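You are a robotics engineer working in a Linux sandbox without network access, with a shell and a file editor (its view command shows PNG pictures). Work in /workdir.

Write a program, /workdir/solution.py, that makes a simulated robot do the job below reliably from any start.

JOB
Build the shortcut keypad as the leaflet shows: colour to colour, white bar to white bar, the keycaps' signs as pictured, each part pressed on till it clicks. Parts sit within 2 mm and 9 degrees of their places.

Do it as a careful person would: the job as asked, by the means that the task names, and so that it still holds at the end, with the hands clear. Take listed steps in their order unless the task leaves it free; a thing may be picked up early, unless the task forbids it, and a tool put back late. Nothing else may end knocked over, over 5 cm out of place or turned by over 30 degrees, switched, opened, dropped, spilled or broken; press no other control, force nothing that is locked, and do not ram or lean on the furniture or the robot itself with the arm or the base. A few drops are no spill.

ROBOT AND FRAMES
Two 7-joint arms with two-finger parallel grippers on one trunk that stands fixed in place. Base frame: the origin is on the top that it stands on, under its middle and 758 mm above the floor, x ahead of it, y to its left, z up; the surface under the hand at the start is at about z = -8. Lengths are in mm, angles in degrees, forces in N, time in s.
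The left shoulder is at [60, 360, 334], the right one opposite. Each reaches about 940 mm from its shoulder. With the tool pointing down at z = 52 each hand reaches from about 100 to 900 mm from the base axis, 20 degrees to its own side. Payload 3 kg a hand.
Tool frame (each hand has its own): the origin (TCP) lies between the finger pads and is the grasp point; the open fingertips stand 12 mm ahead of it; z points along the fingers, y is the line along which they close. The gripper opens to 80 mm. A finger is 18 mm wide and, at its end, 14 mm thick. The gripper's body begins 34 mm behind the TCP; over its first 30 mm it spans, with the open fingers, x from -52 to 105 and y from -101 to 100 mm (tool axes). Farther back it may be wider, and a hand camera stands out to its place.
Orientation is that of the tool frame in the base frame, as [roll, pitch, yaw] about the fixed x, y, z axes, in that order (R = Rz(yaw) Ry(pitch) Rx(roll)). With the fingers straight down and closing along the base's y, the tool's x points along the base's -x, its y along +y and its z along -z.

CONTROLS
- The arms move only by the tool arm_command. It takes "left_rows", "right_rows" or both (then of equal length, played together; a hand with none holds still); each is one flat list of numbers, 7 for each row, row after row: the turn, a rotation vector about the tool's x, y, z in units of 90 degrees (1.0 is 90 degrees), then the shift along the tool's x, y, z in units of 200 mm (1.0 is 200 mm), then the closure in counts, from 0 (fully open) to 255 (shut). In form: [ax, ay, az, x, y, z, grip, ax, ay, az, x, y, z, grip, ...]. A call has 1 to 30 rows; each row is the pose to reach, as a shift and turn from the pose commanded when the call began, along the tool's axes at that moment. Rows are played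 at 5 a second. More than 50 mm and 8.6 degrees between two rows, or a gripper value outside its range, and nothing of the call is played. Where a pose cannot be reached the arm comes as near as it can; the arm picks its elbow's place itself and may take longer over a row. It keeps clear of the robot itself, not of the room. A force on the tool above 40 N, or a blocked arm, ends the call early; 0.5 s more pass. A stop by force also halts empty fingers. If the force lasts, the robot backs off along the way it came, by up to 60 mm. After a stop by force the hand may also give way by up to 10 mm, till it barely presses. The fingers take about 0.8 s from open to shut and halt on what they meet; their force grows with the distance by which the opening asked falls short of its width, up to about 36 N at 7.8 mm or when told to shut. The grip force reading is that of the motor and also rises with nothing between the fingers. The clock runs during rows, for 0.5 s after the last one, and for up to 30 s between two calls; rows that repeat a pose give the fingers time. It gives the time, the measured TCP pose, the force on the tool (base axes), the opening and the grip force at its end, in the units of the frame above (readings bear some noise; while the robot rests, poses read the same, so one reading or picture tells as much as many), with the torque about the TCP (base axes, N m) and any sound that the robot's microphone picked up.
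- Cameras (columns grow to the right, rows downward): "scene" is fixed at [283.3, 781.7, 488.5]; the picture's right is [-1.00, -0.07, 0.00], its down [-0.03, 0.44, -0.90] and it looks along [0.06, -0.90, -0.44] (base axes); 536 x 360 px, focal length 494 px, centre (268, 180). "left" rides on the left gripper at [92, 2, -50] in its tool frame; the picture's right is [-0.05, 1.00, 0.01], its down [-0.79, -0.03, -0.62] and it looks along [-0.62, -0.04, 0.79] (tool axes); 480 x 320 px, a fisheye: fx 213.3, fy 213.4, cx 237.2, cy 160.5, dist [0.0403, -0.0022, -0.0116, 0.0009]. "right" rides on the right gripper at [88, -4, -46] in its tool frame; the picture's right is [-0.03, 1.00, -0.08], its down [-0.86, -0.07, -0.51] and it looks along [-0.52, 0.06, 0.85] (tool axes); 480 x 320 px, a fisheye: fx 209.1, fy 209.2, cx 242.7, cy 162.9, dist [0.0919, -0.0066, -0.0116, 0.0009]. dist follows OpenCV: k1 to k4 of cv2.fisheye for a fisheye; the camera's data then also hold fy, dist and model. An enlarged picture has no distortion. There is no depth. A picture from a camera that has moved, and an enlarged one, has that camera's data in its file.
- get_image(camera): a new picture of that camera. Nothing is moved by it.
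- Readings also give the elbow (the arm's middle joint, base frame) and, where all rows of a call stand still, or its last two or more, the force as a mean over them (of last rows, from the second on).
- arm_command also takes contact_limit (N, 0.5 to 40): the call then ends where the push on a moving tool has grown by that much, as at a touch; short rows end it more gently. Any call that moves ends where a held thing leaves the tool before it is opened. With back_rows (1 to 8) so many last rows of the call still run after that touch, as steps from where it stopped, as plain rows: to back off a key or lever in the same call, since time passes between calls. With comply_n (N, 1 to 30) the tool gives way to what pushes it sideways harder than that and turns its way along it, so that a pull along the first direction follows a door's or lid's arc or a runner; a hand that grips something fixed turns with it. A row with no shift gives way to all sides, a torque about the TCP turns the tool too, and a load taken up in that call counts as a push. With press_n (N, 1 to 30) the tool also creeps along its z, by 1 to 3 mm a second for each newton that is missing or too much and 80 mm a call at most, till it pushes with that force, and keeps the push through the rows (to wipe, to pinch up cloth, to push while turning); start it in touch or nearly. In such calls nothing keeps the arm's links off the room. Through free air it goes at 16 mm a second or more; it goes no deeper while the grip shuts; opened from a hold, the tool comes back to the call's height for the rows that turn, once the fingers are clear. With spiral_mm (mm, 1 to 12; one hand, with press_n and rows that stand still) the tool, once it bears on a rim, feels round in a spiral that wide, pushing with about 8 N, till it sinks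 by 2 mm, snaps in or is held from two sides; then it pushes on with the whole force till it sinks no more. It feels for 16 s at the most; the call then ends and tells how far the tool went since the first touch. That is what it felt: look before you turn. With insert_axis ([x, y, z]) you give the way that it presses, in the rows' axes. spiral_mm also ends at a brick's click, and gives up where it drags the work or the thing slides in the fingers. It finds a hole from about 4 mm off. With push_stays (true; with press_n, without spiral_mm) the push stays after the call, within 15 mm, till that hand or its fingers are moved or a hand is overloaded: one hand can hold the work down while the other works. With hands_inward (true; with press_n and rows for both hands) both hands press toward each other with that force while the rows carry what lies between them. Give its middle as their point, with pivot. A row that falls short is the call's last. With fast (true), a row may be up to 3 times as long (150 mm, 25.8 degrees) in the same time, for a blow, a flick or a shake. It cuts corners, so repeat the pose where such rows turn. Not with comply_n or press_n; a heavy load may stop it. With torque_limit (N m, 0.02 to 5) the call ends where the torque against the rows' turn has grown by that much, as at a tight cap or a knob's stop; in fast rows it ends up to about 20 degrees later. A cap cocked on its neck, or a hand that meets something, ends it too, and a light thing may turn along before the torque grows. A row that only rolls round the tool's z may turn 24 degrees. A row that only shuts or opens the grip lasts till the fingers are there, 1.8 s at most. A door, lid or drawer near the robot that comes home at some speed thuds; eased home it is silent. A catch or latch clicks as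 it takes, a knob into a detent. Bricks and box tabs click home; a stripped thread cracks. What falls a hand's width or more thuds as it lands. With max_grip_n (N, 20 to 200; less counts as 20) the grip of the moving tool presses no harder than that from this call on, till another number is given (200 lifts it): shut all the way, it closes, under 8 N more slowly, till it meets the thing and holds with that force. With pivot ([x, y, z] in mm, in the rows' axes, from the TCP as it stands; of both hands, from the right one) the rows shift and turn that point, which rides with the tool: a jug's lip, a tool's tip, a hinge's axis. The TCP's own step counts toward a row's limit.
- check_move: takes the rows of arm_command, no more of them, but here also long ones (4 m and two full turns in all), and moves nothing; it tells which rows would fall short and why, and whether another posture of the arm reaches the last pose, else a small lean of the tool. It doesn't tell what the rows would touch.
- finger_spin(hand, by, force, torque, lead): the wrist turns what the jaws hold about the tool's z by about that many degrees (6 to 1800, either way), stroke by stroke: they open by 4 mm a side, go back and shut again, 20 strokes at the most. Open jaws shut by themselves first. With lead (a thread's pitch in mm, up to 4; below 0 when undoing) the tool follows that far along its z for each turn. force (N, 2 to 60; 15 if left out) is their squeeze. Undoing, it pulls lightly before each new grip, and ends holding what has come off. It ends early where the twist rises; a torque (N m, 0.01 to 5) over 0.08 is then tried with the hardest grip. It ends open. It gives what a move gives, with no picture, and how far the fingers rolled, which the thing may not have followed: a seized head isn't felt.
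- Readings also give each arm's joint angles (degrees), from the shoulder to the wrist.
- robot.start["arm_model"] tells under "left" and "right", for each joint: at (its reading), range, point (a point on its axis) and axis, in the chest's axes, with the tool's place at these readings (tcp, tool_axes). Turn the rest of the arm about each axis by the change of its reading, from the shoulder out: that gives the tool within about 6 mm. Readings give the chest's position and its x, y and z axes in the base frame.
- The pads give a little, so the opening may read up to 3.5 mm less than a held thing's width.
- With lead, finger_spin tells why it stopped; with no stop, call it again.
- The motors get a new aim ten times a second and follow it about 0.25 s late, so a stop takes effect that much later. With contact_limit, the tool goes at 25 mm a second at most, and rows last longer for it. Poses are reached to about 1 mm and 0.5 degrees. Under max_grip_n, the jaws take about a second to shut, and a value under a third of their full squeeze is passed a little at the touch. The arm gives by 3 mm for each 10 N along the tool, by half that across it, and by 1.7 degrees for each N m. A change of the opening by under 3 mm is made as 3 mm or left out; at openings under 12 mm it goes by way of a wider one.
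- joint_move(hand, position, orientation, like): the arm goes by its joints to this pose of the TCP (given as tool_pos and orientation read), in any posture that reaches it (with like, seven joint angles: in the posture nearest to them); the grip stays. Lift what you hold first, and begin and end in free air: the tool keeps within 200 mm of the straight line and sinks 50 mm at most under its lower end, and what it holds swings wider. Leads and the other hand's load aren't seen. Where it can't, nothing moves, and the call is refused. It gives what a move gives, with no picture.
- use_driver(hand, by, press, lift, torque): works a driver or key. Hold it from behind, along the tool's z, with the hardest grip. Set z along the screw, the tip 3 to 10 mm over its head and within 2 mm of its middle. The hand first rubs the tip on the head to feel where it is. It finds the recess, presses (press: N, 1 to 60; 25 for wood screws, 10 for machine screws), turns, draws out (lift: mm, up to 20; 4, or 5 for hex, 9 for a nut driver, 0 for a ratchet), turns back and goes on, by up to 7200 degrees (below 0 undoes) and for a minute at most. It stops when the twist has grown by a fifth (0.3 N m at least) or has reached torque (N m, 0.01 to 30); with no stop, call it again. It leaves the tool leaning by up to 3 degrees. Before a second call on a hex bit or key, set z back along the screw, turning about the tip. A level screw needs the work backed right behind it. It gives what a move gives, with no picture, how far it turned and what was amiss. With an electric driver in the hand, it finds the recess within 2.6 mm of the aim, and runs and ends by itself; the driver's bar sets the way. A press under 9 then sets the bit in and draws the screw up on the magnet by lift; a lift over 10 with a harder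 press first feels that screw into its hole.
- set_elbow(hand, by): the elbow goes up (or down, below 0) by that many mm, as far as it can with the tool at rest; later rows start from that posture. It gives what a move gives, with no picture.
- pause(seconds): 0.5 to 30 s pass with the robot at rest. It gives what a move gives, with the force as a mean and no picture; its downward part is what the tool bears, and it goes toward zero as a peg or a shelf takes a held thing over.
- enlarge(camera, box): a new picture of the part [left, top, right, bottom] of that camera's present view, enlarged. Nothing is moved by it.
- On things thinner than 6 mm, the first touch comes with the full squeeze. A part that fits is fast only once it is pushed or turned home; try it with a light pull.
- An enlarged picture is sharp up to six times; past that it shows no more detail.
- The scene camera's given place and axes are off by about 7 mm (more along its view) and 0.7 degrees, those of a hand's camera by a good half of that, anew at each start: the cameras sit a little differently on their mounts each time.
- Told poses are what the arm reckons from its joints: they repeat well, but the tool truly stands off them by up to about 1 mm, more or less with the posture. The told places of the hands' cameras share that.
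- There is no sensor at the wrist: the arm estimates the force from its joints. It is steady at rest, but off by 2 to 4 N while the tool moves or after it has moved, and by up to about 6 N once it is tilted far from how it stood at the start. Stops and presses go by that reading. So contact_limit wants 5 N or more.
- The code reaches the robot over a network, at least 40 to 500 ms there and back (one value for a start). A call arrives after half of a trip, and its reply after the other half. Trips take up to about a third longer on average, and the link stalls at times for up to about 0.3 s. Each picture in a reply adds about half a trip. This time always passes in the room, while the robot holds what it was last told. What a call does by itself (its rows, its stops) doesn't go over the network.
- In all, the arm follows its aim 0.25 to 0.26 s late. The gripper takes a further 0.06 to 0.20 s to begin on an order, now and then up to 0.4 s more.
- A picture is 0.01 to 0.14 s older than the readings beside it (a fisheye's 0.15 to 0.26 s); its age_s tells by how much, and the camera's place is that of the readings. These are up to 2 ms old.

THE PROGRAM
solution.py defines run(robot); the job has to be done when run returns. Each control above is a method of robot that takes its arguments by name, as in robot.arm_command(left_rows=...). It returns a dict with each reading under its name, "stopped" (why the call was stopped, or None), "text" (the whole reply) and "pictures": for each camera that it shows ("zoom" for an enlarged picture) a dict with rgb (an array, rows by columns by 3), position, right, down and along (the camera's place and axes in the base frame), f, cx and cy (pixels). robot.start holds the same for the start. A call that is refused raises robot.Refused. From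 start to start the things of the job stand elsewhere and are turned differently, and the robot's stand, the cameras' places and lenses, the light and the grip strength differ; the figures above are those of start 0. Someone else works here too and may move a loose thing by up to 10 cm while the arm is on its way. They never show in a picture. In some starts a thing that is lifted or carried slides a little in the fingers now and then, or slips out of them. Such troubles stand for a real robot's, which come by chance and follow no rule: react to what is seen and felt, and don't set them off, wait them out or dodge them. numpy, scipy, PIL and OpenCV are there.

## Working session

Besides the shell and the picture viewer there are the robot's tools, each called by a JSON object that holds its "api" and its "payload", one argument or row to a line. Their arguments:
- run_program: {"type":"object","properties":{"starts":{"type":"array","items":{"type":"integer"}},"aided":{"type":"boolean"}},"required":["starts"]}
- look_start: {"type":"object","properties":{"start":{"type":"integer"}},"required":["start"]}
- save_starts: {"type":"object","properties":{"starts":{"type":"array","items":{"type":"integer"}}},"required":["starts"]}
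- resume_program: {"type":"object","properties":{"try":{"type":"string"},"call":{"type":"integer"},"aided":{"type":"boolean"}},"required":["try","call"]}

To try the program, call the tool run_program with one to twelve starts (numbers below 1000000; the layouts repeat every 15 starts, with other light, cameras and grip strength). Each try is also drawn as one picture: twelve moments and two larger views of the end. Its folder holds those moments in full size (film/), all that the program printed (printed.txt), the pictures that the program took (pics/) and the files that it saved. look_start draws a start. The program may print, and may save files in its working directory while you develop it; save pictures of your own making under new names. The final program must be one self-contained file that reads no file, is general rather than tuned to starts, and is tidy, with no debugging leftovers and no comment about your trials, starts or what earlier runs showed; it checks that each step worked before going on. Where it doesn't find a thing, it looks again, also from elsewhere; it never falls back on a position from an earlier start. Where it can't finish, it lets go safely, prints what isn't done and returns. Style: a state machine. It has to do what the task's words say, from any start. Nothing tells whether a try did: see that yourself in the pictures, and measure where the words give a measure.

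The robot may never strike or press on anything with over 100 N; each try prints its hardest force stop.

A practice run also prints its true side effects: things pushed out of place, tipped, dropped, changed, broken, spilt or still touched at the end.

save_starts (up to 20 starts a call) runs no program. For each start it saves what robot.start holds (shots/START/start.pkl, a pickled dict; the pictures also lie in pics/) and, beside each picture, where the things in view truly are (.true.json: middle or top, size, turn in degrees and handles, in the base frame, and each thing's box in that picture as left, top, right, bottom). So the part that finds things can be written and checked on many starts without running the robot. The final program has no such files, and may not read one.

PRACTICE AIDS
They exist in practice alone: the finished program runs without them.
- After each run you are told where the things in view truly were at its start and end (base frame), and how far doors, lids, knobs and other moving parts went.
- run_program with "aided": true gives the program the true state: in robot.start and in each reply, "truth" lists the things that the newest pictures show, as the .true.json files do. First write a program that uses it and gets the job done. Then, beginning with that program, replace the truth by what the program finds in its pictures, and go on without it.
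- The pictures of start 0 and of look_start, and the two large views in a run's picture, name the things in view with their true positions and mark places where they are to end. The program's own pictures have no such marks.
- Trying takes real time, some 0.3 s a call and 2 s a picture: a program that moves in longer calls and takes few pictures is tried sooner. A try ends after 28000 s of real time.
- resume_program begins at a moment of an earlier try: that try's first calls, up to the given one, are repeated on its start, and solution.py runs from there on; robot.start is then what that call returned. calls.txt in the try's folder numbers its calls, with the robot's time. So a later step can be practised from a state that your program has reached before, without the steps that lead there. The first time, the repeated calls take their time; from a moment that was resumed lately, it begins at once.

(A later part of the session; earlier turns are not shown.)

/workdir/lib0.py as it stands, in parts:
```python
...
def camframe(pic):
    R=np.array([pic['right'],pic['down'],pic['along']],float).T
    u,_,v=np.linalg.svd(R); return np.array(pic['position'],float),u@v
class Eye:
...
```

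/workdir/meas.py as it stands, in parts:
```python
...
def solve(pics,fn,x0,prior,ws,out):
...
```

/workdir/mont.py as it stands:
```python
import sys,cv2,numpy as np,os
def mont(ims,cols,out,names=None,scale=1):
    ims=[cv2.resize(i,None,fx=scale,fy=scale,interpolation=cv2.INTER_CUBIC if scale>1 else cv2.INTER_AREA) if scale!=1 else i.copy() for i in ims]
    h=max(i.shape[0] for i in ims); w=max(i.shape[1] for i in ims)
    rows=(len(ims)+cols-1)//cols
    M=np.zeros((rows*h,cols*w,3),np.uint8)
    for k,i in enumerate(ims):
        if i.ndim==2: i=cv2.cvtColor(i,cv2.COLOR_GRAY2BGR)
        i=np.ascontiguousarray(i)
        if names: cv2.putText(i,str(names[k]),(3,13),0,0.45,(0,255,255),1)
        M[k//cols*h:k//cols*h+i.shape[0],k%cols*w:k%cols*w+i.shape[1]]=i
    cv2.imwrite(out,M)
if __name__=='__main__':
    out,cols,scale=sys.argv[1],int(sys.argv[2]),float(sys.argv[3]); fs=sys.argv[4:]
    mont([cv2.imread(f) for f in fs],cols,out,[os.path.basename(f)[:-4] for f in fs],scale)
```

{"api": "run_program", "payload": {
  "starts": [13],
  "aided": true
}}

```text
start 13: the program ran to its end; ended at 113 s after 69 calls; force stops 0; side effects: the hand isn't clear of kp case; picture: runs/009_start13/film.png
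truly, at the start (base frame, mm): keypad case middle [325.0, 126.0, 10.0], turned 5.0 degrees; red key switch middle [324.0, -64.0, 25.0], turned 121.0 degrees; red keycap middle [263.0, -1.0, 23.0], turned 163.0 degrees; green key switch middle [211.0, -117.0, 25.0], turned -33.0 degrees; green keycap middle [274.0, -81.0, 23.0], turned 42.0 degrees; yellow key switch middle [334.0, -14.0, 25.0], turned 24.0 degrees; yellow keycap middle [261.0, -42.0, 23.0], turned 167.0 degrees; blue key switch middle [216.0, -63.0, 25.0], turned -107.0 degrees; blue keycap middle [223.0, -20.0, 23.0], turned -133.0 degrees; orange key switch middle [313.0, -105.0, 25.0], turned 43.0 degrees; orange keycap middle [266.0, -116.0, 23.0], turned 68.0 degrees; purple key switch middle [209.0, 18.0, 25.0], turned 178.0 degrees; purple keycap middle [331.0, 21.0, 23.0], turned 21.0 degrees; volume knob middle [210.0, -153.0, 25.0], turned -170.0 degrees; volume knob middle [279.0, -160.0, 25.0], turned -137.0 degrees; display middle [340.0, -146.0, 25.0], turned 92.0 degrees
truly, at the end (base frame, mm): keypad case middle [325.0, 126.0, 10.0], turned 5.0 degrees; red key switch middle [324.0, -64.0, 25.0], turned 121.0 degrees; red keycap middle [263.0, -1.0, 23.0], turned 163.0 degrees; green key switch middle [211.0, -117.0, 25.0], turned -33.0 degrees; green keycap middle [274.0, -81.0, 23.0], turned 42.0 degrees; yellow key switch middle [334.0, -14.0, 25.0], turned 24.0 degrees; yellow keycap middle [261.0, -42.0, 23.0], turned 167.0 degrees; blue key switch middle [216.0, -63.0, 25.0], turned -107.0 degrees; blue keycap middle [223.0, -20.0, 23.0], turned -133.0 degrees; orange key switch middle [313.0, -105.0, 25.0], turned 43.0 degrees; orange keycap middle [266.0, -116.0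, 23.0], turned 68.0 degrees; purple key switch middle [209.0, 18.0, 25.0], turned 178.0 degrees; purple keycap middle [331.0, 21.0, 23.0], turned 21.0 degrees; volume knob middle [210.0, -153.0, 25.0], turned -170.0 degrees; volume knob middle [279.0, -160.0, 25.0], turned -137.0 degrees; display middle [340.0, -146.0, 25.0], turned 92.0 degrees
-1.0, 0.8] {'clock': 65.2}
spot [-0.1  0.   0.2] [-0.3  0.1  0.1] [1.2, 1.0, 2.6] {'clock': 67.6}
  wait1.0 [-0.1  0.   0.3] [-0.3  0.1  0.1] [1.2, 0.9, 2.6] {'clock': 69.3}
touch [0.6 0.  6.1] [-0.2  0.1  0.2] [2.7, 0.5, 0.8] {'stopped': "stopped in row 12 (left hand): the force on the tool changed by as much as was asked; the commanded pose now lies on the row's line, as far along as the tool got", 'clock': 72.4, 'stopped in row 12 (left hand)': "the force on the tool changed by as much as was asked; the commanded pose now lies on the row's line, as far along as the tool got"}
[355.6, 120.0, 26.1]
  wait1.0 [ 0.6 -0.1  6.2] [-0.2  0.1  0.2] [2.9, 0.3, 1.1] {'clock': 74.1}
up5 [-0.3  0.  -0.1] [-0.2  0.1  0.1] [2.8, -0.6, -0.4] {'clock': 75.0}
  wait1.0 [-0.4  0.1 -0.1] [-0.3  0.1  0.1] [2.8, -0.6, -0.4] {'clock': 76.7}
dn5 [-0.1  0.   0.4] [-0.3  0.1  0.2] [2.5, -0.9, -1.0] {'clock': 77.6}
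  wait1.0 [-0.3  0.1  0.4] [-0.3  0.1  0.1] [2.6, -1.0, -1.0] {'clock': 79.4}
dn2 [-0.2  0.1  1.9] [-0.1  0.   0.2] [1.5, 0.7, 5.2] {'clock': 80.3}
  wait1.0 [-0.2  0.1  1.9] [-0.1  0.   0.2] [1.6, 0.5, 5.1] {'clock': 82.0}
dn2 [-0.2  0.   3.9] [-0.1  0.   0.2] [0.0, 1.9, 11.8] {'clock': 83.0}
  wait1.0 [-0.2  0.   3.9] [-0.   0.   0.2] [0.2, 1.8, 11.8] {'clock': 84.7}
dn2 [-0.2  0.   5.9] [-0.1 -0.1  0.2] [-1.0, 2.9, 18.3] {'clock': 85.6}
  wait1.0 [-0.2  0.   5.9] [-0.1 -0.1  0.2] [-1.0, 2.9, 18.2] {'clock': 87.3}
dn2 [-0.2  0.   7.9] [-0.1 -0.1  0.1] [-2.3, 3.9, 24.6] {'clock': 88.2}
  wait1.0 [-0.2  0.   7.9] [-0.1 -0.1  0.1] [-2.1, 3.9, 24.6] {'clock': 90.0}
  wait3.0 [-0.2  0.   7.9] [-0.1 -0.1  0.1] [-2.3, 3.9, 24.5] {'clock': 93.7}
up20 [-0.7  0.4 -0.4] [-0.1  0.   0.2] [2.9, -0.3, -1.5] {'clock': 94.8}
  wait1.0 [-0.6  0.1 -0.3] [-0.1  0.   0.2] [3.0, -0.3, -1.5] {'clock': 96.6}
  wait2.0 [-0.6  0.1 -0.3] [-0.1  0.   0.2] [3.0, -0.3, -1.4] {'clock': 99.3}
dn12 [-0.2 -0.1 -0.3] [-0.1  0.   0.1] [2.7, -1.1, 0.9] {'clock': 100.2}
  wait1.0 [-0.3  0.1 -0.1] [-0.1  0.   0.2] [2.9, -1.5, 0.6] {'clock': 101.9}
press [-0.3  0.2 -1.3] [-0.1 -0.1  0.1] [-1.9, 2.9, 24.0] {'clock': 104.3}
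  wait1.0 [-0.3  0.2 -1.3] [-0.1 -0.1  0.1] [-1.9, 2.9, 23.8] {'clock': 106.0}
  wait1.0 [-0.3  0.2 -1.3] [-0.1 -0.1  0.1] [-1.9, 2.9, 23.8] {'clock': 107.7}
up20 [-1.1  0.6 -8.8] [-0.1  0.   0.2] [2.2, -1.1, -1.4] {'clock': 108.8}
  wait1.0 [-1.   0.4 -8.7] [-0.1  0.   0.2] [2.2, -1.0, -1.3] {'clock': 110.6}
  wait2.0 [-1.   0.4 -8.7] [-0.1  0.   0.2] [2.2, -1.0, -1.4] {'clock': 113.3}
```

```bash
cd /workdir && d=$(ls -d runs/* | tail -1); head -n 50 $d/printed.txt
```

```text
big [ 0.1  0.3 -0.4] [ 0.1 -0.2  0. ] [1.3, 0.1, 1.6] {'clock': 1.4}
  wait0.5 [ 0.6  0.2 -0.5] [ 0.1 -0.  -0. ] [1.5, 0.0, 1.4] {'clock': 2.6}
  wait1.0 [ 0.6  0.3 -0.5] [ 0.1 -0.  -0. ] [1.5, -0.1, 1.4] {'clock': 4.4}
  wait3.0 [ 0.6  0.3 -0.5] [ 0.1 -0.  -0. ] [1.5, 0.0, 1.4] {'clock': 8.1}
big [-0.4 -0.2 -0.3] [ 0.1 -0.  -0. ] [1.1, 1.4, 1.3] {'clock': 9.8}
  wait0.5 [-0.1 -0.1  0. ] [ 0.1 -0.  -0. ] [1.1, 1.3, 1.5] {'clock': 11.0}
  wait1.0 [-0.1 -0.1  0. ] [ 0.1 -0.  -0. ] [1.0, 1.3, 1.4] {'clock': 12.8}
  wait3.0 [-0.1 -0.1  0. ] [ 0.1 -0.  -0. ] [1.0, 1.4, 1.4] {'clock': 16.5}
big hold [-0.3  0.3 -0.5] [ 0.1 -0.  -0. ] [1.9, 1.7, 1.7] {'clock': 18.4}
  wait0.5 [-0.2  0.3 -0.5] [ 0.1 -0.  -0. ] [1.9, 1.8, 1.8] {'clock': 19.6}
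  wait2.0 [-0.2  0.3 -0.5] [ 0.1 -0.  -0. ] [1.9, 1.6, 1.8] {'clock': 22.4}
rot hold [-0.1  0.1  0.2] [-0.3  0.1  0.1] [1.9, -0.1, 2.1] {'clock': 25.3}
  wait0.5 [-0.1  0.1  0.2] [-0.3  0.1  0.1] [1.8, 0.0, 2.1] {'clock': 26.5}
same [-0.1  0.   0.2] [-0.3  0.1  0.1] [1.8, 0.0, 2.1] {'clock': 28.1}
  wait2.0 [-0.1  0.   0.2] [-0.3  0.1  0.1] [1.8, -0.1, 2.1] {'clock': 30.8}
[0.3, 0, 0] [-0.4  0.   0.2] [-0.3  0.1  0.1] [2.0, 0.0, 2.1] {'clock': 31.7}
  wait1.0 [-0.4  0.   0.2] [-0.3  0.1  0.1] [1.9, -0.1, 2.1] {'clock': 33.4}
[0.3, 0, 0] [0.3 0.4 0.2] [-0.3  0.1  0.2] [2.1, 0.2, 2.0] {'clock': 34.3}
  wait1.0 [0.3 0.4 0.2] [-0.3  0.1  0.1] [2.1, 0.2, 2.2] {'clock': 36.1}
[0.3, 0, 0] [-0.   0.4  0.2] [-0.3  0.1  0.1] [2.2, 0.3, 2.2] {'clock': 37.0}
  wait1.0 [-0.   0.4  0.2] [-0.3  0.1  0.1] [2.2, 0.4, 2.0] {'clock': 38.7}
[-0.3, 0, 0] [0.3 0.4 0.2] [-0.3  0.1  0.1] [2.0, 0.4, 2.1] {'clock': 39.6}
  wait1.0 [0.3 0.4 0.2] [-0.3  0.1  0.1] [2.1, 0.2, 2.0] {'clock': 41.4}
[-0.3, 0, 0] [0.6 0.4 0.2] [-0.3  0.1  0.1] [2.1, 0.3, 2.0] {'clock': 42.3}
  wait1.0 [0.6 0.4 0.2] [-0.3  0.1  0.1] [2.1, 0.3, 2.0] {'clock': 44.0}
[0, 0.5, 0] [ 0.6 -0.1  0.2] [-0.3  0.1  0.1] [2.1, 0.4, 2.1] {'clock': 44.9}
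  wait1.0 [ 0.6 -0.1  0.2] [-0.3  0.1  0.1] [2.1, 0.4, 2.1] {'clock': 46.7}
[0, 0.5, 0] [0.5 0.3 0.3] [-0.3  0.1  0.2] [2.7, 0.3, 1.8] {'clock': 47.6}
  wait1.0 [0.5 0.3 0.3] [-0.3  0.1  0.1] [2.6, 0.3, 1.9] {'clock': 49.3}
[0, -0.5, 0] [0.5 0.8 0.3] [-0.3  0.1  0.1] [2.5, 0.3, 2.0] {'clock': 50.2}
  wait1.0 [0.5 0.8 0.3] [-0.3  0.1  0.1] [2.6, 0.3, 1.9] {'clock': 52.0}
[1, 1, 0] [ 0.4 -0.1  0.2] [-0.3  0.1  0.2] [2.1, 0.4, 1.9] {'clock': 52.9}
  wait1.0 [ 0.3 -0.1  0.2] [-0.3  0.1  0.1] [2.0, 0.5, 2.0] {'clock': 54.6}
[-1, -1, 0] [ 0.2 -0.3  0. ] [-0.3  0.1  0.1] [2.6, 0.5, 2.2] {'clock': 55.5}
  wait1.0 [ 0.2 -0.3 -0.1] [-0.3  0.1  0.1] [2.5, 0.6, 2.2] {'clock': 57.3}
[0, 0, -5] [ 0.2 -0.2 -0.3] [-0.2  0.2  0.1] [1.7, 1.4, 2.2] {'clock': 58.2}
  wait1.0 [ 0.4 -0.1 -0.1] [-0.3  0.1  0.2] [1.7, 1.4, 2.1] {'clock': 59.9}
[0, 0, -5] [ 0.3 -0.1 -0.7] [-0.2  0.2  0.2] [1.2, -0.5, 1.8] {'clock': 60.9}
  wait1.0 [ 0.3  0.  -0.4] [-0.3  0.1  0.1] [1.5, -0.5, 1.6] {'clock': 62.6}
[0, 0, 5] [ 0.3 -0.3 -0.3] [-0.3  0.2  0.1] [1.2, -0.9, 0.7] {'clock': 63.5}
  wait1.0 [ 0.3 -0.1 -0.3] [-0.3  0.1  0.1] [1.3, -1.0, 0.8] {'clock': 65.2}
spot [-0.1  0.   0.2] [-0.3  0.1  0.1] [1.2, 1.0, 2.6] {'clock': 67.6}
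  wait1.0 [-0.1  0.   0.3] [-0.3  0.1  0.1] [1.2, 0.9, 2.6] {'clock': 69.3}
touch [0.6 0.  6.1] [-0.2  0.1  0.2] [2.7, 0.5, 0.8] {'stopped': "stopped in row 12 (left hand): the force on the tool changed by as much as was asked; the commanded pose now lies on the row's line, as far along as the tool got", 'clock': 72.4, 'stopped in row 12 (left hand)': "the force on the tool changed by as much as was asked; the commanded pose now lies on the row's line, as far along as the tool got"}
[355.6, 120.0, 26.1]
  wait1.0 [ 0.6 -0.1  6.2] [-0.2  0.1  0.2] [2.9, 0.3, 1.1] {'clock': 74.1}
up5 [-0.3  0.  -0.1] [-0.2  0.1  0.1] [2.8, -0.6, -0.4] {'clock': 75.0}
  wait1.0 [-0.4  0.1 -0.1] [-0.3  0.1  0.1] [2.8, -0.6, -0.4] {'clock': 76.7}
dn5 [-0.1  0.   0.4] [-0.3  0.1  0.2] [2.5, -0.9, -1.0] {'clock': 77.6}
  wait1.0 [-0.3  0.1  0.4] [-0.3  0.1  0.1] [2.6, -1.0, -1.0] {'clock': 79.4}
```

```bash
mkdir -p /workdir/src && cd /workdir && cat > src/a_geom.py <<'E'
import itertools

import cv2
import numpy as np
from numpy.lib.stride_tricks import sliding_window_view
from scipy.ndimage import gaussian_filter1d
from scipy.spatial import ConvexHull
from scipy.spatial.transform import Rotation


# ---------------------------------------------------------------- geometry

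def unit(v):
    v = np.asarray(v, float)
    return v / np.maximum(np.linalg.norm(v, axis=-1, keepdims=True), 1e-9)


def wrap(angle, period=360.0):
    return (angle + period / 2) % period - period / 2


def frame(shift=(0, 0, 0), turn=(0, 0, 0)):
    """A 4 x 4 pose from a shift (mm) and a rotation vector (degrees)."""
    pose = np.eye(4)
    pose[:3, :3] = cv2.Rodrigues(np.radians(np.asarray(turn, float)))[0]
    pose[:3, 3] = shift
    return pose


def upright(position, yaw):
    return frame(position, (0, 0, yaw))


def scaled(size):
    return np.diag([size, size, size, 1.0])


def apply(pose, points):
    return np.asarray(points, float) @ pose[:3, :3].T + pose[:3, 3]


def turn_of(pose):
    return Rotation.from_matrix(pose[:3, :3]).as_rotvec(degrees=True)


def yaw_of(pose):
    return np.degrees(np.arctan2(pose[1, 0] - pose[0, 1], pose[0, 0] + pose[1, 1]))


def tilt_of(pose):
    return np.degrees(np.arccos(np.clip(pose[2, 2], -1, 1)))


def bearing(v):
    return np.degrees(np.arctan2(v[1], v[0]))


inv = np.linalg.inv
norm = np.linalg.norm

E
cat > src/b_shape.py <<'E'

# ---------------------------------------------------------------- edge models

PAINT = {"red": (190, 45, 55), "green": (55, 160, 75), "yellow": (205, 180, 40),
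         "blue": (40, 100, 210), "orange": (210, 110, 45), "purple": (115, 70, 180),
         "white": (235, 235, 235), "dark": (65, 68, 75), "black": (30, 30, 32)}


def contrast(inside, outside=None):
    """Direction, in log colour, of the step into a paint from another (or from any dull one)."""
    step = np.log(np.add(PAINT[inside], 20.0))
    return unit(step - (np.log(np.add(PAINT[outside], 20.0)) if outside else step.mean()))


def oblong(width, depth, z, x=0.0, y=0.0):
    return np.array([[x + a * width / 2, y + b * depth / 2, z]
                     for a, b in ((-1, -1), (1, -1), (1, 1), (-1, 1))])


def disc(radius, z, x=0.0, y=0.0, sides=32):
    a = np.arange(sides) * 2 * np.pi / sides
    return np.c_[x + radius * np.cos(a), y + radius * np.sin(a), np.full(sides, z)]


def cross(span, stroke, z):
    arm = np.array([[stroke, -stroke, 0], [span, -stroke, 0], [span, stroke, 0]]) / 2
    return np.vstack([apply(upright((0, 0, z), a), arm) for a in (0, 90, 180, 270)])


class Shape:
    """Points along a thing's edges, and the convex solids that can hide edges."""

    def __init__(self, spacing):
        self.spacing = spacing
        self.tints = [None]
        self.solids = []
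        self.corners = np.zeros((0, 3))
        self.table = np.zeros((0, 18))

    def edge(self, a, b, inward, faces, tint, rounding=0.0, crease=True):
        if tint not in self.tints:
            self.tints.append(tint)
        a, b = np.asarray(a, float), np.asarray(b, float)
        count = max(1, int(norm(b - a) / self.spacing))
        rest = np.r_[unit(b - a), unit(inward), faces[0], faces[1], self.tints.index(tint), rounding, crease]
        rows = [np.r_[a + (b - a) * (k + 1) / (count + 1), rest] for k in range(count)]
        self.table = np.vstack([self.table, rows])

    def mark(self, corners, tint=None):
        """A flat marking; its corners run anticlockwise as seen from outside."""
        following = np.roll(corners, -1, axis=0)
        face = unit(np.cross(corners, following).sum(0))
        for a, b in zip(corners, following):
            self.edge(a, b, np.cross(face, b - a), (face, face), tint)

    def solid(self, rings, tint=None, rounding=0.0, creases=False, edges=True):
        """A convex body through level rings of corners, lowest first."""
        corners = np.vstack(rings)
        self.corners = np.vstack([self.corners, corners])
        walls = np.unique(ConvexHull(corners).equations.round(5), axis=0)
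        self.solids.append(walls)
        if not edges:
            return
        middle, n = corners.mean(0), len(rings[0])
        faces = [unit(np.cross(np.roll(low, -1, axis=0) - low, high - low)) for low, high in zip(rings, rings[1:])]
        faces = [np.tile([0, 0, -1.0], (n, 1))] + faces + [np.tile([0, 0, 1.0], (n, 1))]
        for k, ring in enumerate(rings):
            for i in range(n):
                a, b = ring[i], ring[(i + 1) % n]
                self.edge(a, b, middle - a, (faces[k][i], faces[k + 1][i]), tint, rounding, creases)
                if k:
                    self.edge(rings[k - 1][i], a, middle - a, (faces[k][i - 1], faces[k][i]),
                              tint, rounding, creases and n == 4)

E
cat > src/d_fit.py <<'E'

# ---------------------------------------------------------------- pictures and model fitting

def camera_pose(picture):
    left, _, right = np.linalg.svd(np.array([picture["right"], picture["down"], picture["along"]], float).T)
    pose = frame(picture["position"])
    pose[:3, :3] = left @ right
    return pose


class Mount:
    """Where a hand's camera sits on the tool: as told, and as calibrated."""

    def __init__(self, told):
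        self.told = told
        self.true = told.copy()
        self.calibrated = False


class View:
    """An enlarged, and so undistorted, picture of a hand's camera."""

    def __init__(self, picture, mount, gap):
        self.rgb = np.ascontiguousarray(picture["rgb"], np.uint8)
        self.f = picture["f"]
        self.centre = np.array([picture["cx"], picture["cy"]]) - 0.5
        self.size = np.array(self.rgb.shape[1::-1])
        self.mount, self.gap = mount, gap
        self.tool = camera_pose(picture) @ inv(mount.told)
        self.log = np.log(self.rgb.astype(np.float32) + np.float32(6 + 0.15 * self.rgb.mean()))

    @property
    def camera(self):
        return self.tool @ self.mount.true

    def pixels(self, local):
        return local[..., :2] / np.maximum(local[..., 2:], 1.0) * self.f + self.centre

    def project(self, points):
        return self.pixels(apply(inv(self.camera), points))

    def on_level(self, pixels, z):
        """Where the rays through these pixels meet the height z."""
        flat = (np.asarray(pixels, float) - self.centre) / self.f
        camera = self.camera
        rays = np.concatenate([flat, np.ones_like(flat[..., :1])], -1) @ camera[:3, :3].T
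        return camera[:3, 3] + rays * (z - camera[2, 3]) / np.minimum(rays[..., 2:], -1e-3)

    def shows(self, pixels, margin=3):
        return ((pixels > margin) & (pixels < self.size - 1 - margin)).all(-1)


def hidden(points, eye, solids):
    """Which points lie behind one of the convex solids, seen from the eye."""
    behind = np.zeros(len(points), bool)
    for walls in solids:
        start = points @ walls[:, :3].T + walls[:, 3] + 0.1
        rise = walls[:, :3] @ eye + walls[:, 3] + 0.1 - start
        meets = -start / np.where(abs(rise) < 1e-9, 1e-9, rise)
        behind |= np.where(rise < 0, meets, 0).max(1, initial=0) < np.where(rise >= 0, meets, 1).min(1, initial=1)
    return behind


class Outline:
    """The edge points of a shape that a view shows; poses are in the camera's frame."""

    def __init__(self, view, shape, pose, blockers=()):
        table, eye = shape.table, inv(pose)[:3, 3]
        sight = unit(eye - table[:, :3])
        first, second = (table[:, 9:12] * sight).sum(1) > 0.03, (table[:, 12:15] * sight).sum(1) > 0.03
        keep = (first != second) | (first & (table[:, 17] > 0))
        keep[keep] = ~hidden(table[keep, :3], eye, shape.solids)
        for other, other_pose in blockers:
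            back = inv(other_pose)
            keep[keep] = ~hidden(apply(back @ pose, table[keep, :3]), back[:3, 3], other.solids)
        self.unhidden = int(keep.sum())
        keep[keep] = view.shows(view.pixels(apply(pose, table[keep, :3])))
        table, sight, rim = table[keep], sight[keep], (first != second)[keep]
        across = unit(np.cross(table[:, 3:6], sight))
        across *= np.sign((across * table[:, 6:9]).sum(1))[:, None]
        bulge = np.where(rim[:, None], -across, unit(table[:, 9:12] + table[:, 12:15]))
        self.view = view
        self.points = table[:, :3] + bulge * table[:, 16:17]
        self.tint = table[:, 15].astype(int)
        self.tints = shape.tints
        self.pixels = self.at(pose)
        along = unit(view.pixels(apply(pose, self.points + 0.1 * table[:, 3:6])) - self.pixels)
        normals = along[:, ::-1] * (1, -1)
        inward = view.pixels(apply(pose, self.points + 0.1 * across)) - self.pixels
        self.normals = normals * np.sign((normals * inward).sum(1))[:, None]
        depth = apply(pose, self.points)[:, 2].mean() if len(table) else pose[2, 3]
        self.px_per_mm = view.f / max(depth, 20.0)

    def at(self, pose):
        return self.view.pixels(apply(pose, self.points))

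    def snap(self, reach):
        """Looks across each edge, up to reach pixels, for the picture's own edge."""
        if not len(self.points):
            self.targets, self.found = self.pixels, np.zeros(0, bool)
            return
        steps = np.arange(-np.ceil(reach) - 4, np.ceil(reach) + 4.1, 0.5)
        along = self.normals[:, ::-1] * (1, -1)
        profile = 0
        for side in np.linspace(-1, 1, 7) * np.clip(0.4 * self.px_per_mm, 1, 4):
            grid = ((self.pixels + side * along)[:, None] + steps[:, None] * self.normals[:, None]).astype(np.float32)
            profile = profile + cv2.remap(self.view.log, grid, None, cv2.INTER_LINEAR, borderMode=cv2.BORDER_REPLICATE)
        slope = gaussian_filter1d(profile, 2.0, axis=1, order=1) * (2 / 7)
        wanted = np.array([contrast(*t) if t else np.zeros(3) for t in self.tints])[self.tint]
        strength = np.where(self.tint[:, None] > 0, (slope * wanted[:, None]).sum(2), norm(slope, axis=2))
        middle, inner = strength[:, 1:-1], steps[1:-1]
        peaks = (middle >= strength[:, :-2]) & (middle >= strength[:, 2:]) & (abs(inner) <= reach)
        merit = peaks * np.maximum(middle, 0) ** 0.7 * np.exp(-0.7 * (inner / reach) ** 2)
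        k, rows = merit.argmax(1) + 1, np.arange(len(merit))
        before, top, after = strength[rows, k - 1], strength[rows, k], strength[rows, k + 1]
        offset = steps[k] + 0.25 * np.clip((before - after) / np.minimum(before - 2 * top + after, -1e-9), -1, 1)
        self.targets = self.pixels + offset[:, None] * self.normals
        self.found = peaks[rows, k - 1] & (top > 0.025)

    def errors(self, pose):
        return ((self.at(pose) - self.targets) * self.normals).sum(1)[self.found]

    def agreement(self, pose):
        """The share of the edge points that lie on an edge of the picture."""
        close = abs(self.errors(pose)) < max(0.7, 0.17 * self.px_per_mm)
        return close.sum() / max(len(self.points), 12)


def refine(terms, poses_of, start, spread, reaches=(1.0, 0.6, 0.4, 0.4), centre=None):
    """Moves the parameters till the shapes' edges lie on the pictures' edges.

    terms: (view, shape, blockers); poses_of(parameters) gives each term's pose in its camera's frame;
    spread: how far each parameter is expected to lie from centre (zero if left out).
    Gives the parameters and each term's agreement.
    """
    x, spread = np.array(start, float), np.asarray(spread, float)
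    centre = np.zeros(len(x)) if centre is None else centre
    for reach in reaches:
        outlines = [Outline(view, shape, pose, blockers) for (view, shape, blockers), pose in zip(terms, poses_of(x))]
        noise, tolerance = [], []
        for outline in outlines:
            pixels = max(reach * outline.px_per_mm, 1.5 + reach)
            outline.snap(pixels)
            noise += [max(0.7, 0.12 * outline.px_per_mm)] * outline.found.sum()
            tolerance += [pixels / 4] * outline.found.sum()

        def errors(at):
            return np.concatenate([outline.errors(pose) for outline, pose in zip(outlines, poses_of(at))])

        now = errors(x)
        slopes = np.array([(errors(x + 1e-3 * step) - now) / 1e-3 for step in np.eye(len(x))]).T
        change = np.zeros(len(x))
        for _ in range(6):
            weight = 1 / (1 + ((now + slopes @ change) / tolerance) ** 2) ** 2 / np.square(noise)
            change = -np.linalg.solve(slopes.T * weight @ slopes + np.diag(spread ** -2),
                                      slopes.T @ (weight * now) + (x - centre) / spread ** 2)
        x += change
    return x, [outline.agreement(pose) for outline, pose in zip(outlines, poses_of(x))]


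def edge_maps(image, tints):
    """For each tint and each of 16 directions, how much of an edge each pixel has (0 to 1)."""
    image = cv2.GaussianBlur(image, (0, 0), 0.7)
    gx, gy = cv2.Sobel(image, cv2.CV_32F, 1, 0, scale=0.125), cv2.Sobel(image, cv2.CV_32F, 0, 1, scale=0.125)
    maps = np.zeros((len(tints), 16) + image.shape[:2], np.float32)
    for i, tint in enumerate(tints):
        wanted = contrast(*tint).astype(np.float32) if tint else None
        dx, dy = (gx @ wanted, gy @ wanted) if tint else (gx, gy)
        slopes = [dx * float(np.cos(k * np.pi / 8)) + dy * float(np.sin(k * np.pi / 8)) for k in range(8)]
        slopes = slopes + [-s for s in slopes] if tint else [norm(s, axis=2) for s in slopes] * 2
        for k in range(16):
            excess = np.maximum(slopes[k] - abs(slopes[(k + 4) % 16]), 0)
            maps[i, k] = excess / (excess + 0.08)
    return maps


def search(view, shape, guesses, reach, grain, blockers=()):
    """Slides each guessed pose (camera frame) over the picture, up to reach mm in steps of grain mm.

    Gives (score, index of the guess, shift in pixels), best first.
    """
    outlines = [Outline(view, shape, guess, blockers) for guess in guesses]
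    seen = [outline for outline in outlines if len(outline.points) >= 8]
    if not seen:
        return []
    shrink = max(1.0, grain * seen[0].px_per_mm)
    half = int(np.ceil(reach * seen[0].px_per_mm / shrink))
    every = np.vstack([outline.pixels for outline in seen])
    corner = every.min(0) - (half + 2) * shrink
    extent = np.ceil((every.max(0) - corner) / shrink).astype(int) + half + 3
    warp = np.array([[shrink, 0, corner[0]], [0, shrink, corner[1]]])
    image = cv2.warpAffine(cv2.GaussianBlur(view.log, (0, 0), 0.4 * shrink), warp, (int(extent[0]), int(extent[1])),
                           flags=cv2.INTER_LINEAR | cv2.WARP_INVERSE_MAP, borderMode=cv2.BORDER_REPLICATE)
    windows = sliding_window_view(edge_maps(image, shape.tints), (2 * half + 1,) * 2, axis=(2, 3))
    results = []
    for index, outline in enumerate(outlines):
        if len(outline.points) < 8:
            continue
        some = np.unique(np.linspace(0, len(outline.points) - 1, 160).astype(int))
        cell = np.rint((outline.pixels[some] - corner) / shrink).astype(int) - half
        way = np.rint(bearing(outline.normals[some].T) / 22.5).astype(int) % 16
        votes = windows[outline.tint[some], way, cell[:, 1], cell[:, 0]].mean(0)
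        row, column = np.unravel_index(votes.argmax(), votes.shape)
        results.append((float(votes[row, column]), index, (np.array([column, row]) - half) * shrink))
    return sorted(results, key=lambda result: -result[0])

E
cat > pm.py <<'E'
# parameterised models for offline measuring
exec(open('src/a_geom.py').read()); exec(open('src/b_shape.py').read()); exec(open('src/d_fit.py').read())
import pickle
from mont import mont
from scipy.optimize import least_squares
np.set_printoptions(precision=2,suppress=True,linewidth=200)
COL=['red','green','yellow','blue','orange','purple']
def case(py=40.69,o=22.7,i=18.0,bw=8.8,bh=2.77,by=14.06,dy=52.8,dw=15.6,sy=39.6,sw=24.1,sh=6.5,cx=21.4,cy=-4.1,cw=144.9,ch=119.6,kx=72.6,k1=25.2,k2=-31,r1=5.3,z1=1.4,r2=2.9,z2=11,r3=1.9,z3=12,ze=-.3,full=True):
    s=Shape(3.1)
    for k,c in enumerate(COL):
        x,y=(k%3-1)*31,-(k//3)*py
        s.mark(oblong(o,o,0,x,y),(c,'dark')); s.mark(oblong(i,i,0,x,y),('dark',c)); s.mark(oblong(bw,bh,0,x,y+by),('white','dark'))
    s.mark(oblong(dw,bh,0,0,dy),('white','dark'))
    if full:
        s.mark(oblong(sw,sh,ze,0,sy)); s.mark(oblong(cw,ch,ze,cx,cy))
        for y in (k1,k2):
            s.mark(disc(r1,z1,kx,y)); s.solid([disc(r2,z1,kx,y),disc(r2,z2,kx,y),disc(r3,z3,kx,y)],creases=True)
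    return s
def switch(c,w=15.1,z0=4.85,z1=9.2,w2=12,z2=10.7,sw=6,z3=13.7,sw2=4.4,z4=14.5,cs=3.85,ct=.95,bw=8.7,bh=2.3,by=4.7,pw=13.5,fw=8.7,f0=5.4,f1=8.7,fo=.2,ze=.05):
    s=Shape(1.37)
    s.solid([oblong(w,w,z0),oblong(w,w,z1),oblong(w2,w2,z2)],(c,))
    s.solid([oblong(sw,sw,z2),oblong(sw,sw,z3),oblong(sw2,sw2,z4)],creases=True)
    s.mark(oblong(w2,w2,z2))
    s.solid([oblong(pw,pw,0),oblong(pw,pw,z0)],('black','dark'))
    s.mark(cross(cs,ct,z4+ze),('black',c)); s.mark(oblong(bw,bh,z2+ze,0,by),('white',c))
    s.mark(np.array([[fw/2,w/2+fo,f0],[-fw/2,w/2+fo,f0],[-fw/2,w/2+fo,f1],[fw/2,w/2+fo,f1]]),('white',c))
    return s
def cap(c,w0=16.4,w1=12.8,h=10.65,r=.5,ze=.05,sq=5.8,t0=-1.6,t1=3.2,t2=2.85,pw=1.93,ph=6.2,px=1.93,ml=7.75,mw=1.93,cr=3.2):
    s=Shape(1.27); s.solid([oblong(w0,w0,r),oblong(w1,w1,h-r)],(c,),r); z=h+ze
    for m in dict(red=[oblong(sq,sq,z)],green=[np.array([[t0,-t2,z],[t1,0,z],[t0,t2,z]])],yellow=[oblong(pw,ph,z,-px),oblong(pw,ph,z,px)],blue=[oblong(ml,mw,z)],orange=[cross(ml,mw,z)],purple=[disc(cr,z,sides=20)])[c]: s.mark(m,('white',c))
    return s
def knob(r=10.1,z1=14.6,r2=9.1,z2=15.5):
    s=Shape(1.5); s.solid([disc(r,0),disc(r,z1),disc(r2,z2)],creases=True); return s
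def display(w=39.6,d=18.3,z0=6.3,z1=14.,r=.5,bw=15.6,bh=2.75,by=6.8,sw=35.5,sh=12.3,sy=-1.9,ze=.05):
    s=Shape(1.63); s.solid([oblong(w,d,z0),oblong(w,d,z1)],None,r,True); z=z1+r+ze
    s.mark(oblong(bw,bh,z,0,by),('white','dark')); s.mark(oblong(sw,sh,z,0,sy)); return s
def overlay(view,shape,pose,blockers=(),im=None):
    if im is None: im=cv2.convertScaleAbs(view.rgb[...,::-1].copy(),alpha=min(2.5,110/view.rgb.mean()))
    o=Outline(view,shape,pose,blockers); o.snap(max(2,.4*o.px_per_mm))
    e=abs(((o.pixels-o.targets)*o.normals).sum(1))
    for u,f,k in zip(o.pixels,o.found,e): cv2.circle(im,(int(u[0]*16),int(u[1]*16)),20,(0,255,0) if f and k<max(.7,.17*o.px_per_mm) else (255,0,255),-1,cv2.LINE_AA,4)
    return im
import inspect
def measure(views,builder,names,poses_of,x0,spread,out,reaches=(.7,.5,.35,.3),gs=.5):
    D={k:v.default for k,v in inspect.signature(builder).parameters.items()}
    g0=np.array([D[n] for n in names],float); x=np.r_[x0,g0]; n=len(x0)
    mk=lambda x: builder(**dict(zip(names,x[n:])))
    sp=np.r_[spread,np.full(len(g0),gs)]; cen=np.r_[np.zeros(n),g0]
    for reach in reaches:
        sh=mk(x); P=poses_of(x[:n]); O=[Outline(v,sh,p) for v,p in zip(views,P)]
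        for o in O:
            o.snap(max(2,reach*o.px_per_mm)); o.idx=np.array([norm(sh.table[:,:3]-p,axis=1).argmin() for p in o.points]); o.base=o.points.copy()
        tol=np.concatenate([[max(2,reach*o.px_per_mm)/4]*o.found.sum() for o in O])
        def err(x,geo):
            d=mk(x).table[:,:3]-sh.table[:,:3] if geo else 0*sh.table[:,:3]
            for o in O: o.points=o.base+d[o.idx]
            return np.concatenate([o.errors(p) for o,p in zip(O,poses_of(x[:n]))])
        e=err(x,0); J=np.array([(err(x+1e-5*s,k>=n)-e)/1e-5 for k,s in enumerate(np.eye(len(x)))]).T; ch=np.zeros(len(x))
        for _ in range(8):
            w=1/(1+((e+J@ch)/tol)**2)/.5**2
            ch=-np.linalg.solve(J.T*w@J+np.diag(sp**-2.),J.T@(w*e)+(x-cen)/sp**2)
        x+=ch
    print('res',np.median(abs(e+J@ch)).round(3),', '.join(f'{k}={v:.2f}' for k,v in zip(names,x[n:])))
    out+=[overlay(v,mk(x),p) for v,p in zip(views,poses_of(x[:n]))]
    return x[:n]
E
cat > m1.py <<'E'
from pm import *
import functools,time
D=pickle.load(open('views13.pkl','rb')); told=np.eye(4); told[:3,:3]=D['R']; told[:3,3]=D['t']; M=Mount(told)
def VS(tag): return [View(v['pic'],M,v['gap']) for v in D['V'] if v['tag']==tag]
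V=VS('case'); sh=case(full=False); g=upright([303.1,128.4,14],4.6)@scaled(1.012); n=len(V)
t=time.time(); P=[]
for v in V:
    p=inv(v.camera)@g; sc,_,d=search(v,sh,[p],10,.8)[0]; p=frame([*(d*p[2,3]/v.f),0])@p
    x,q=refine([(v,sh,())],lambda x:[p@frame(x[:3],x[3:])],np.zeros(6),[5,5,5,1,1,1],(2,1.5,1,.5,.4)); P.append(p@frame(x[:3],x[3:])); print(sc,d,x,q)
print(time.time()-t)
def po(x): return [inv(frame(x[11+6*i:14+6*i])@v.tool@frame((0,0,0),x[14+6*i:17+6*i])@told@frame(x[:3],x[3:6]))@g@upright(x[6:9],x[9])@scaled(1+x[10]/100) for i,v in enumerate(V)]
sp=np.r_[4,4,4,.5,.5,.5,9,9,9,9,5,[.3,.3,.3,.05,.05,.05]*n]; pts=sh.table[::10,:3]
r=least_squares(lambda x:np.r_[np.concatenate([(v.pixels(apply(a,pts))-v.pixels(apply(b,pts))).ravel()*3 for v,a,b in zip(V,po(x),P)]),x/sp],np.zeros(len(sp)))
out=[]
x=measure(V,case,'py o i bw bh by dy dw sy sw sh cx cy cw ch kx k1 k2 r1 z1 r2 z2 r3 z3 ze'.split(),po,r.x,sp,out)
print(x[:11]); print(x[11:].reshape(-1,6)); mont(out,4,'v/a.png')
M.true=told@frame(x[:3],x[3:6]); S=1.012*(1+x[10]/100); print(M.true,S,(g@upright(x[6:9],x[9]))[:3,3]); pickle.dump((M.true,S),open('cal13.pkl','wb'))
E
time python m1.py
```

```text
0.5345815420150757 [5.51 5.51] [ 2.91 -0.66 -4.    0.32 -0.   -0.1 ] [np.float64(1.0)]
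0.6310356855392456 [5.38 8.07] [ 0.45 -0.1  -4.93  0.23  0.06 -0.25] [np.float64(1.0)]
0.5682744979858398 [11.51  5.75] [-0.08 -1.53 -4.85  0.2  -0.26 -0.2 ] [np.float64(1.0)]
0.5026969909667969 [11.77  0.  ] [-1.86 -2.65 -3.64 -0.17 -0.35 -0.1 ] [np.float64(0.8975903614457831)]
0.6357420682907104 [12.85  0.  ] [-1.04 -1.04 -4.47 -0.13 -0.3  -0.25] [np.float64(1.0)]
0.5110628008842468 [11.1   2.78] [ 1.24 -4.12 -3.38  0.17 -0.28 -0.04] [np.float64(1.0)]
0.6133393049240112 [3.65 7.3 ] [ 0.67  0.61 -4.68  0.12  0.25 -0.22] [np.float64(1.0)]
0.5871104001998901 [2.72 2.72] [ 0.1   1.93 -3.55 -0.09  0.35 -0.14] [np.float64(1.0)]
0.2578742504119873
res 0.087 py=40.68, o=22.79, i=17.89, bw=8.82, bh=2.81, by=14.04, dy=52.79, dw=15.60, sy=39.60, sw=23.81, sh=6.47, cx=21.40, cy=-4.09, cw=144.90, ch=119.63, kx=72.66, k1=25.18, k2=-31.01, r1=5.42, z1=1.54, r2=2.90, z2=11.40, r3=1.95, z3=12.56, ze=-0.31
[-1.04 -1.14 -3.89 -0.08 -0.27 -0.18  0.99 -0.68 -0.36 -0.11 -0.28]
[[-0.03  0.14 -0.17 -0.   -0.01  0.02]
 [-0.04 -0.01 -0.06 -0.02  0.01  0.  ]
 [ 0.1  -0.05  0.13  0.   -0.    0.03]
 [ 0.02  0.02  0.12  0.04  0.01 -0.  ]
 [-0.04 -0.1  -0.04  0.02  0.01  0.  ]
 [-0.06  0.04  0.02 -0.05  0.02 -0.01]
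 [-0.02 -0.19  0.14 -0.02 -0.05 -0.02]
 [ 0.07  0.14 -0.13  0.04  0.02 -0.02]]
[[ -0.08  -0.81  -0.59  85.88]
 [  1.    -0.09  -0.01  -2.22]
 [ -0.04  -0.59   0.81 -49.83]
 [  0.     0.     0.     1.  ]] 1.0091165568352223 [304.16 127.79  13.64]
real	0m4.345s
user	0m4.929s
sys	0m0.161s
```

View /workdir/v/a.png

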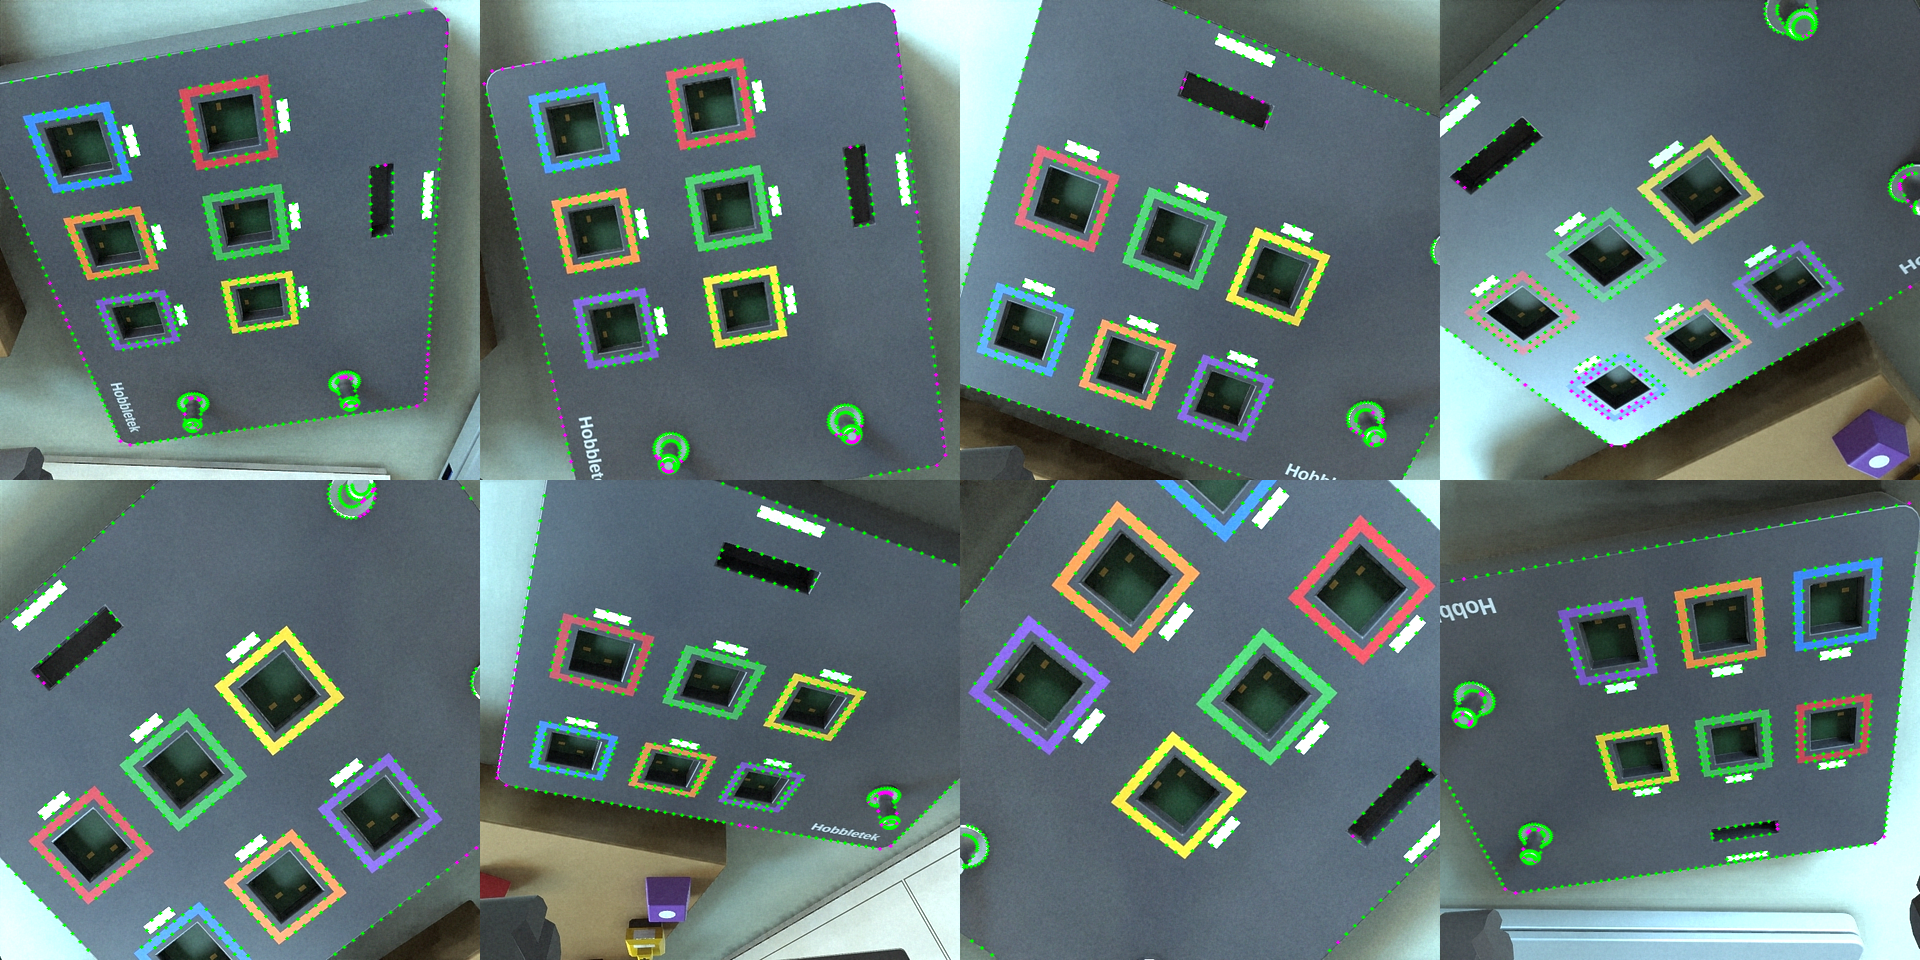

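```bash
cd /workdir && cat > m2.py <<'E'
from pm import *
import functools,time
D=pickle.load(open('views13.pkl','rb')); told=np.eye(4); told[:3,:3]=D['R']; told[:3,3]=D['t']; M=Mount(told)
M.true,S=pickle.load(open('cal13.pkl','rb'))
def VS(tag): return [View(v['pic'],M,v['gap']) for v in D['V'] if v['tag']==tag]
out=[]; P=functools.partial
for tag,b,names in [('yellow key switch',P(switch,'yellow'),'w z0 z1 w2 z2 sw z3 sw2 z4 cs ct bw bh by pw fw f0 f1 fo ze'),('green keycap',P(cap,'green'),'w0 w1 h ze t0 t1 t2'),('volume knob2',knob,'r z1 r2 z2'),('display',display,'w d z0 z1 bw bh by sw sh sy ze'),
   ('red keycap',P(cap,'red'),'sq'),('yellow keycap',P(cap,'yellow'),'pw ph px'),('blue keycap',P(cap,'blue'),'ml mw'),('orange keycap',P(cap,'orange'),'ml mw'),('purple keycap',P(cap,'purple'),'cr')]:
    V=VS(tag); t=D['T'][tag]; g=upright([*t['centre'][:2],17.3],t['yaw'])@scaled(S); sh=b()
    p=inv(V[0].camera)@g; sc,_,d=search(V[0],sh,[p],4,.3)[0]; g[:3,3]=V[0].on_level(V[0].project(g[:3,3]+[0,0,10])+d,27.3)-[0,0,10]
    po=lambda x:[inv(frame(x[4+3*i:7+3*i])@v.camera)@g@upright(x[:3],x[3]) for i,v in enumerate(V)]
    sp=np.r_[2,2,.5 if len(V)>1 and tag!='display' else .02,3,[.15]*3*len(V)]
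    print(tag,sc); x=measure(V,b,names.split(),po,0*sp,sp,out); print('   ',(g@upright(x[:3],x[3]))[:3,3],t['centre'],x[3:])
mont(out[:12],4,'v/a.png')
out=[]
for v in VS('fingers'):
    im=cv2.resize(v.rgb[...,::-1],None,fx=1.6,fy=1.6)
    for sg in (-1,1):
        for y0,y1 in ((0,8.5),(8.5,14)):
            C=np.array([[x,sg*(v.gap/2+y),z] for x in(-9,9) for y in (y0,y1) for z in(-6,12)]); U=(v.pixels(apply(inv(M.true),C))+.5)*1.6
            for i in range(8):
                for j in (1,2,4):
                    if i^j>i: cv2.line(im,tuple(U[i].astype(int).tolist()),tuple(U[i^j].astype(int).tolist()),(0,255,0),1)
    out.append(im[::-1,::-1])
mont(out,2,'v/b.png')
E
time python m2.py
```

```text
yellow key switch 0.6103264093399048
res 0.229 w=15.19, z0=4.70, z1=9.71, w2=11.95, z2=11.29, sw=5.88, z3=14.26, sw2=4.44, z4=14.94, cs=3.81, ct=0.91, bw=8.76, bh=2.40, by=4.64, pw=13.59, fw=8.91, f0=5.65, f1=8.70, fo=0.10, ze=0.16
    [334.31 -14.39  17.53] [334.0, -14.0, 25.0] [-0.08 -0.06 -0.2  -0.18  0.   -0.14 -0.14  0.06  0.35  0.3 ]
green keycap 0.5760281085968018
res 0.177 w0=16.13, w1=13.08, h=11.00, ze=0.24, t0=-2.11, t1=2.77, t2=2.93
    [274.53 -81.1   17.79] [274.0, -81.0, 23.0] [-0.15  0.1  -0.11 -0.16 -0.01  0.    0.01 -0.09  0.11  0.11]
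volume knob2 0.5869255661964417
res 0.25 r=10.20, z1=14.71, r2=9.37, z2=15.52
    [ 278.78 -160.75   17.4 ] [279.0, -160.0, 25.0] [-7.47  0.21 -0.16 -0.18 -0.17  0.1   0.1  -0.04  0.06  0.07]
display 0.6484142541885376
res 0.276 w=39.47, d=18.33, z0=6.77, z1=13.93, bw=15.52, bh=2.77, by=6.98, sw=34.92, sh=12.21, sy=-1.73, ze=0.37
    [ 340.24 -146.73   17.3 ] [340.0, -146.0, 25.0] [-0.31 -0.17  0.    0.27  0.02 -0.09 -0.05  0.15  0.09 -0.26]
red keycap 0.6136908531188965
res 0.206 sq=5.89
    [262.87  -1.44  17.3 ] [263.0, -1.0, 23.0] [ 0.01  0.   -0.   -0.23]
yellow keycap 0.6187125444412231
res 0.343 pw=2.02, ph=6.27, px=1.93
    [260.9  -42.11  17.31] [261.0, -42.0, 23.0] [-0.26  0.   -0.   -0.5 ]
blue keycap 0.7083433866500854
res 0.334 ml=7.78, mw=1.98
    [222.85 -19.9   17.31] [223.0, -20.0, 23.0] [ 0.33  0.   -0.   -0.64]
orange keycap 0.5851946473121643
res 0.407 ml=7.80, mw=1.99
    [ 266.57 -116.     17.3 ] [266.0, -116.0, 23.0] [ 0.13  0.   -0.   -0.23]
purple keycap 0.6966972351074219
res 0.533 cr=3.20
    [331.14  20.61  17.31] [331.0, 21.0, 23.0] [-0.51  0.    0.   -0.46]
real	0m1.760s
user	0m1.870s
sys	0m0.096s
```

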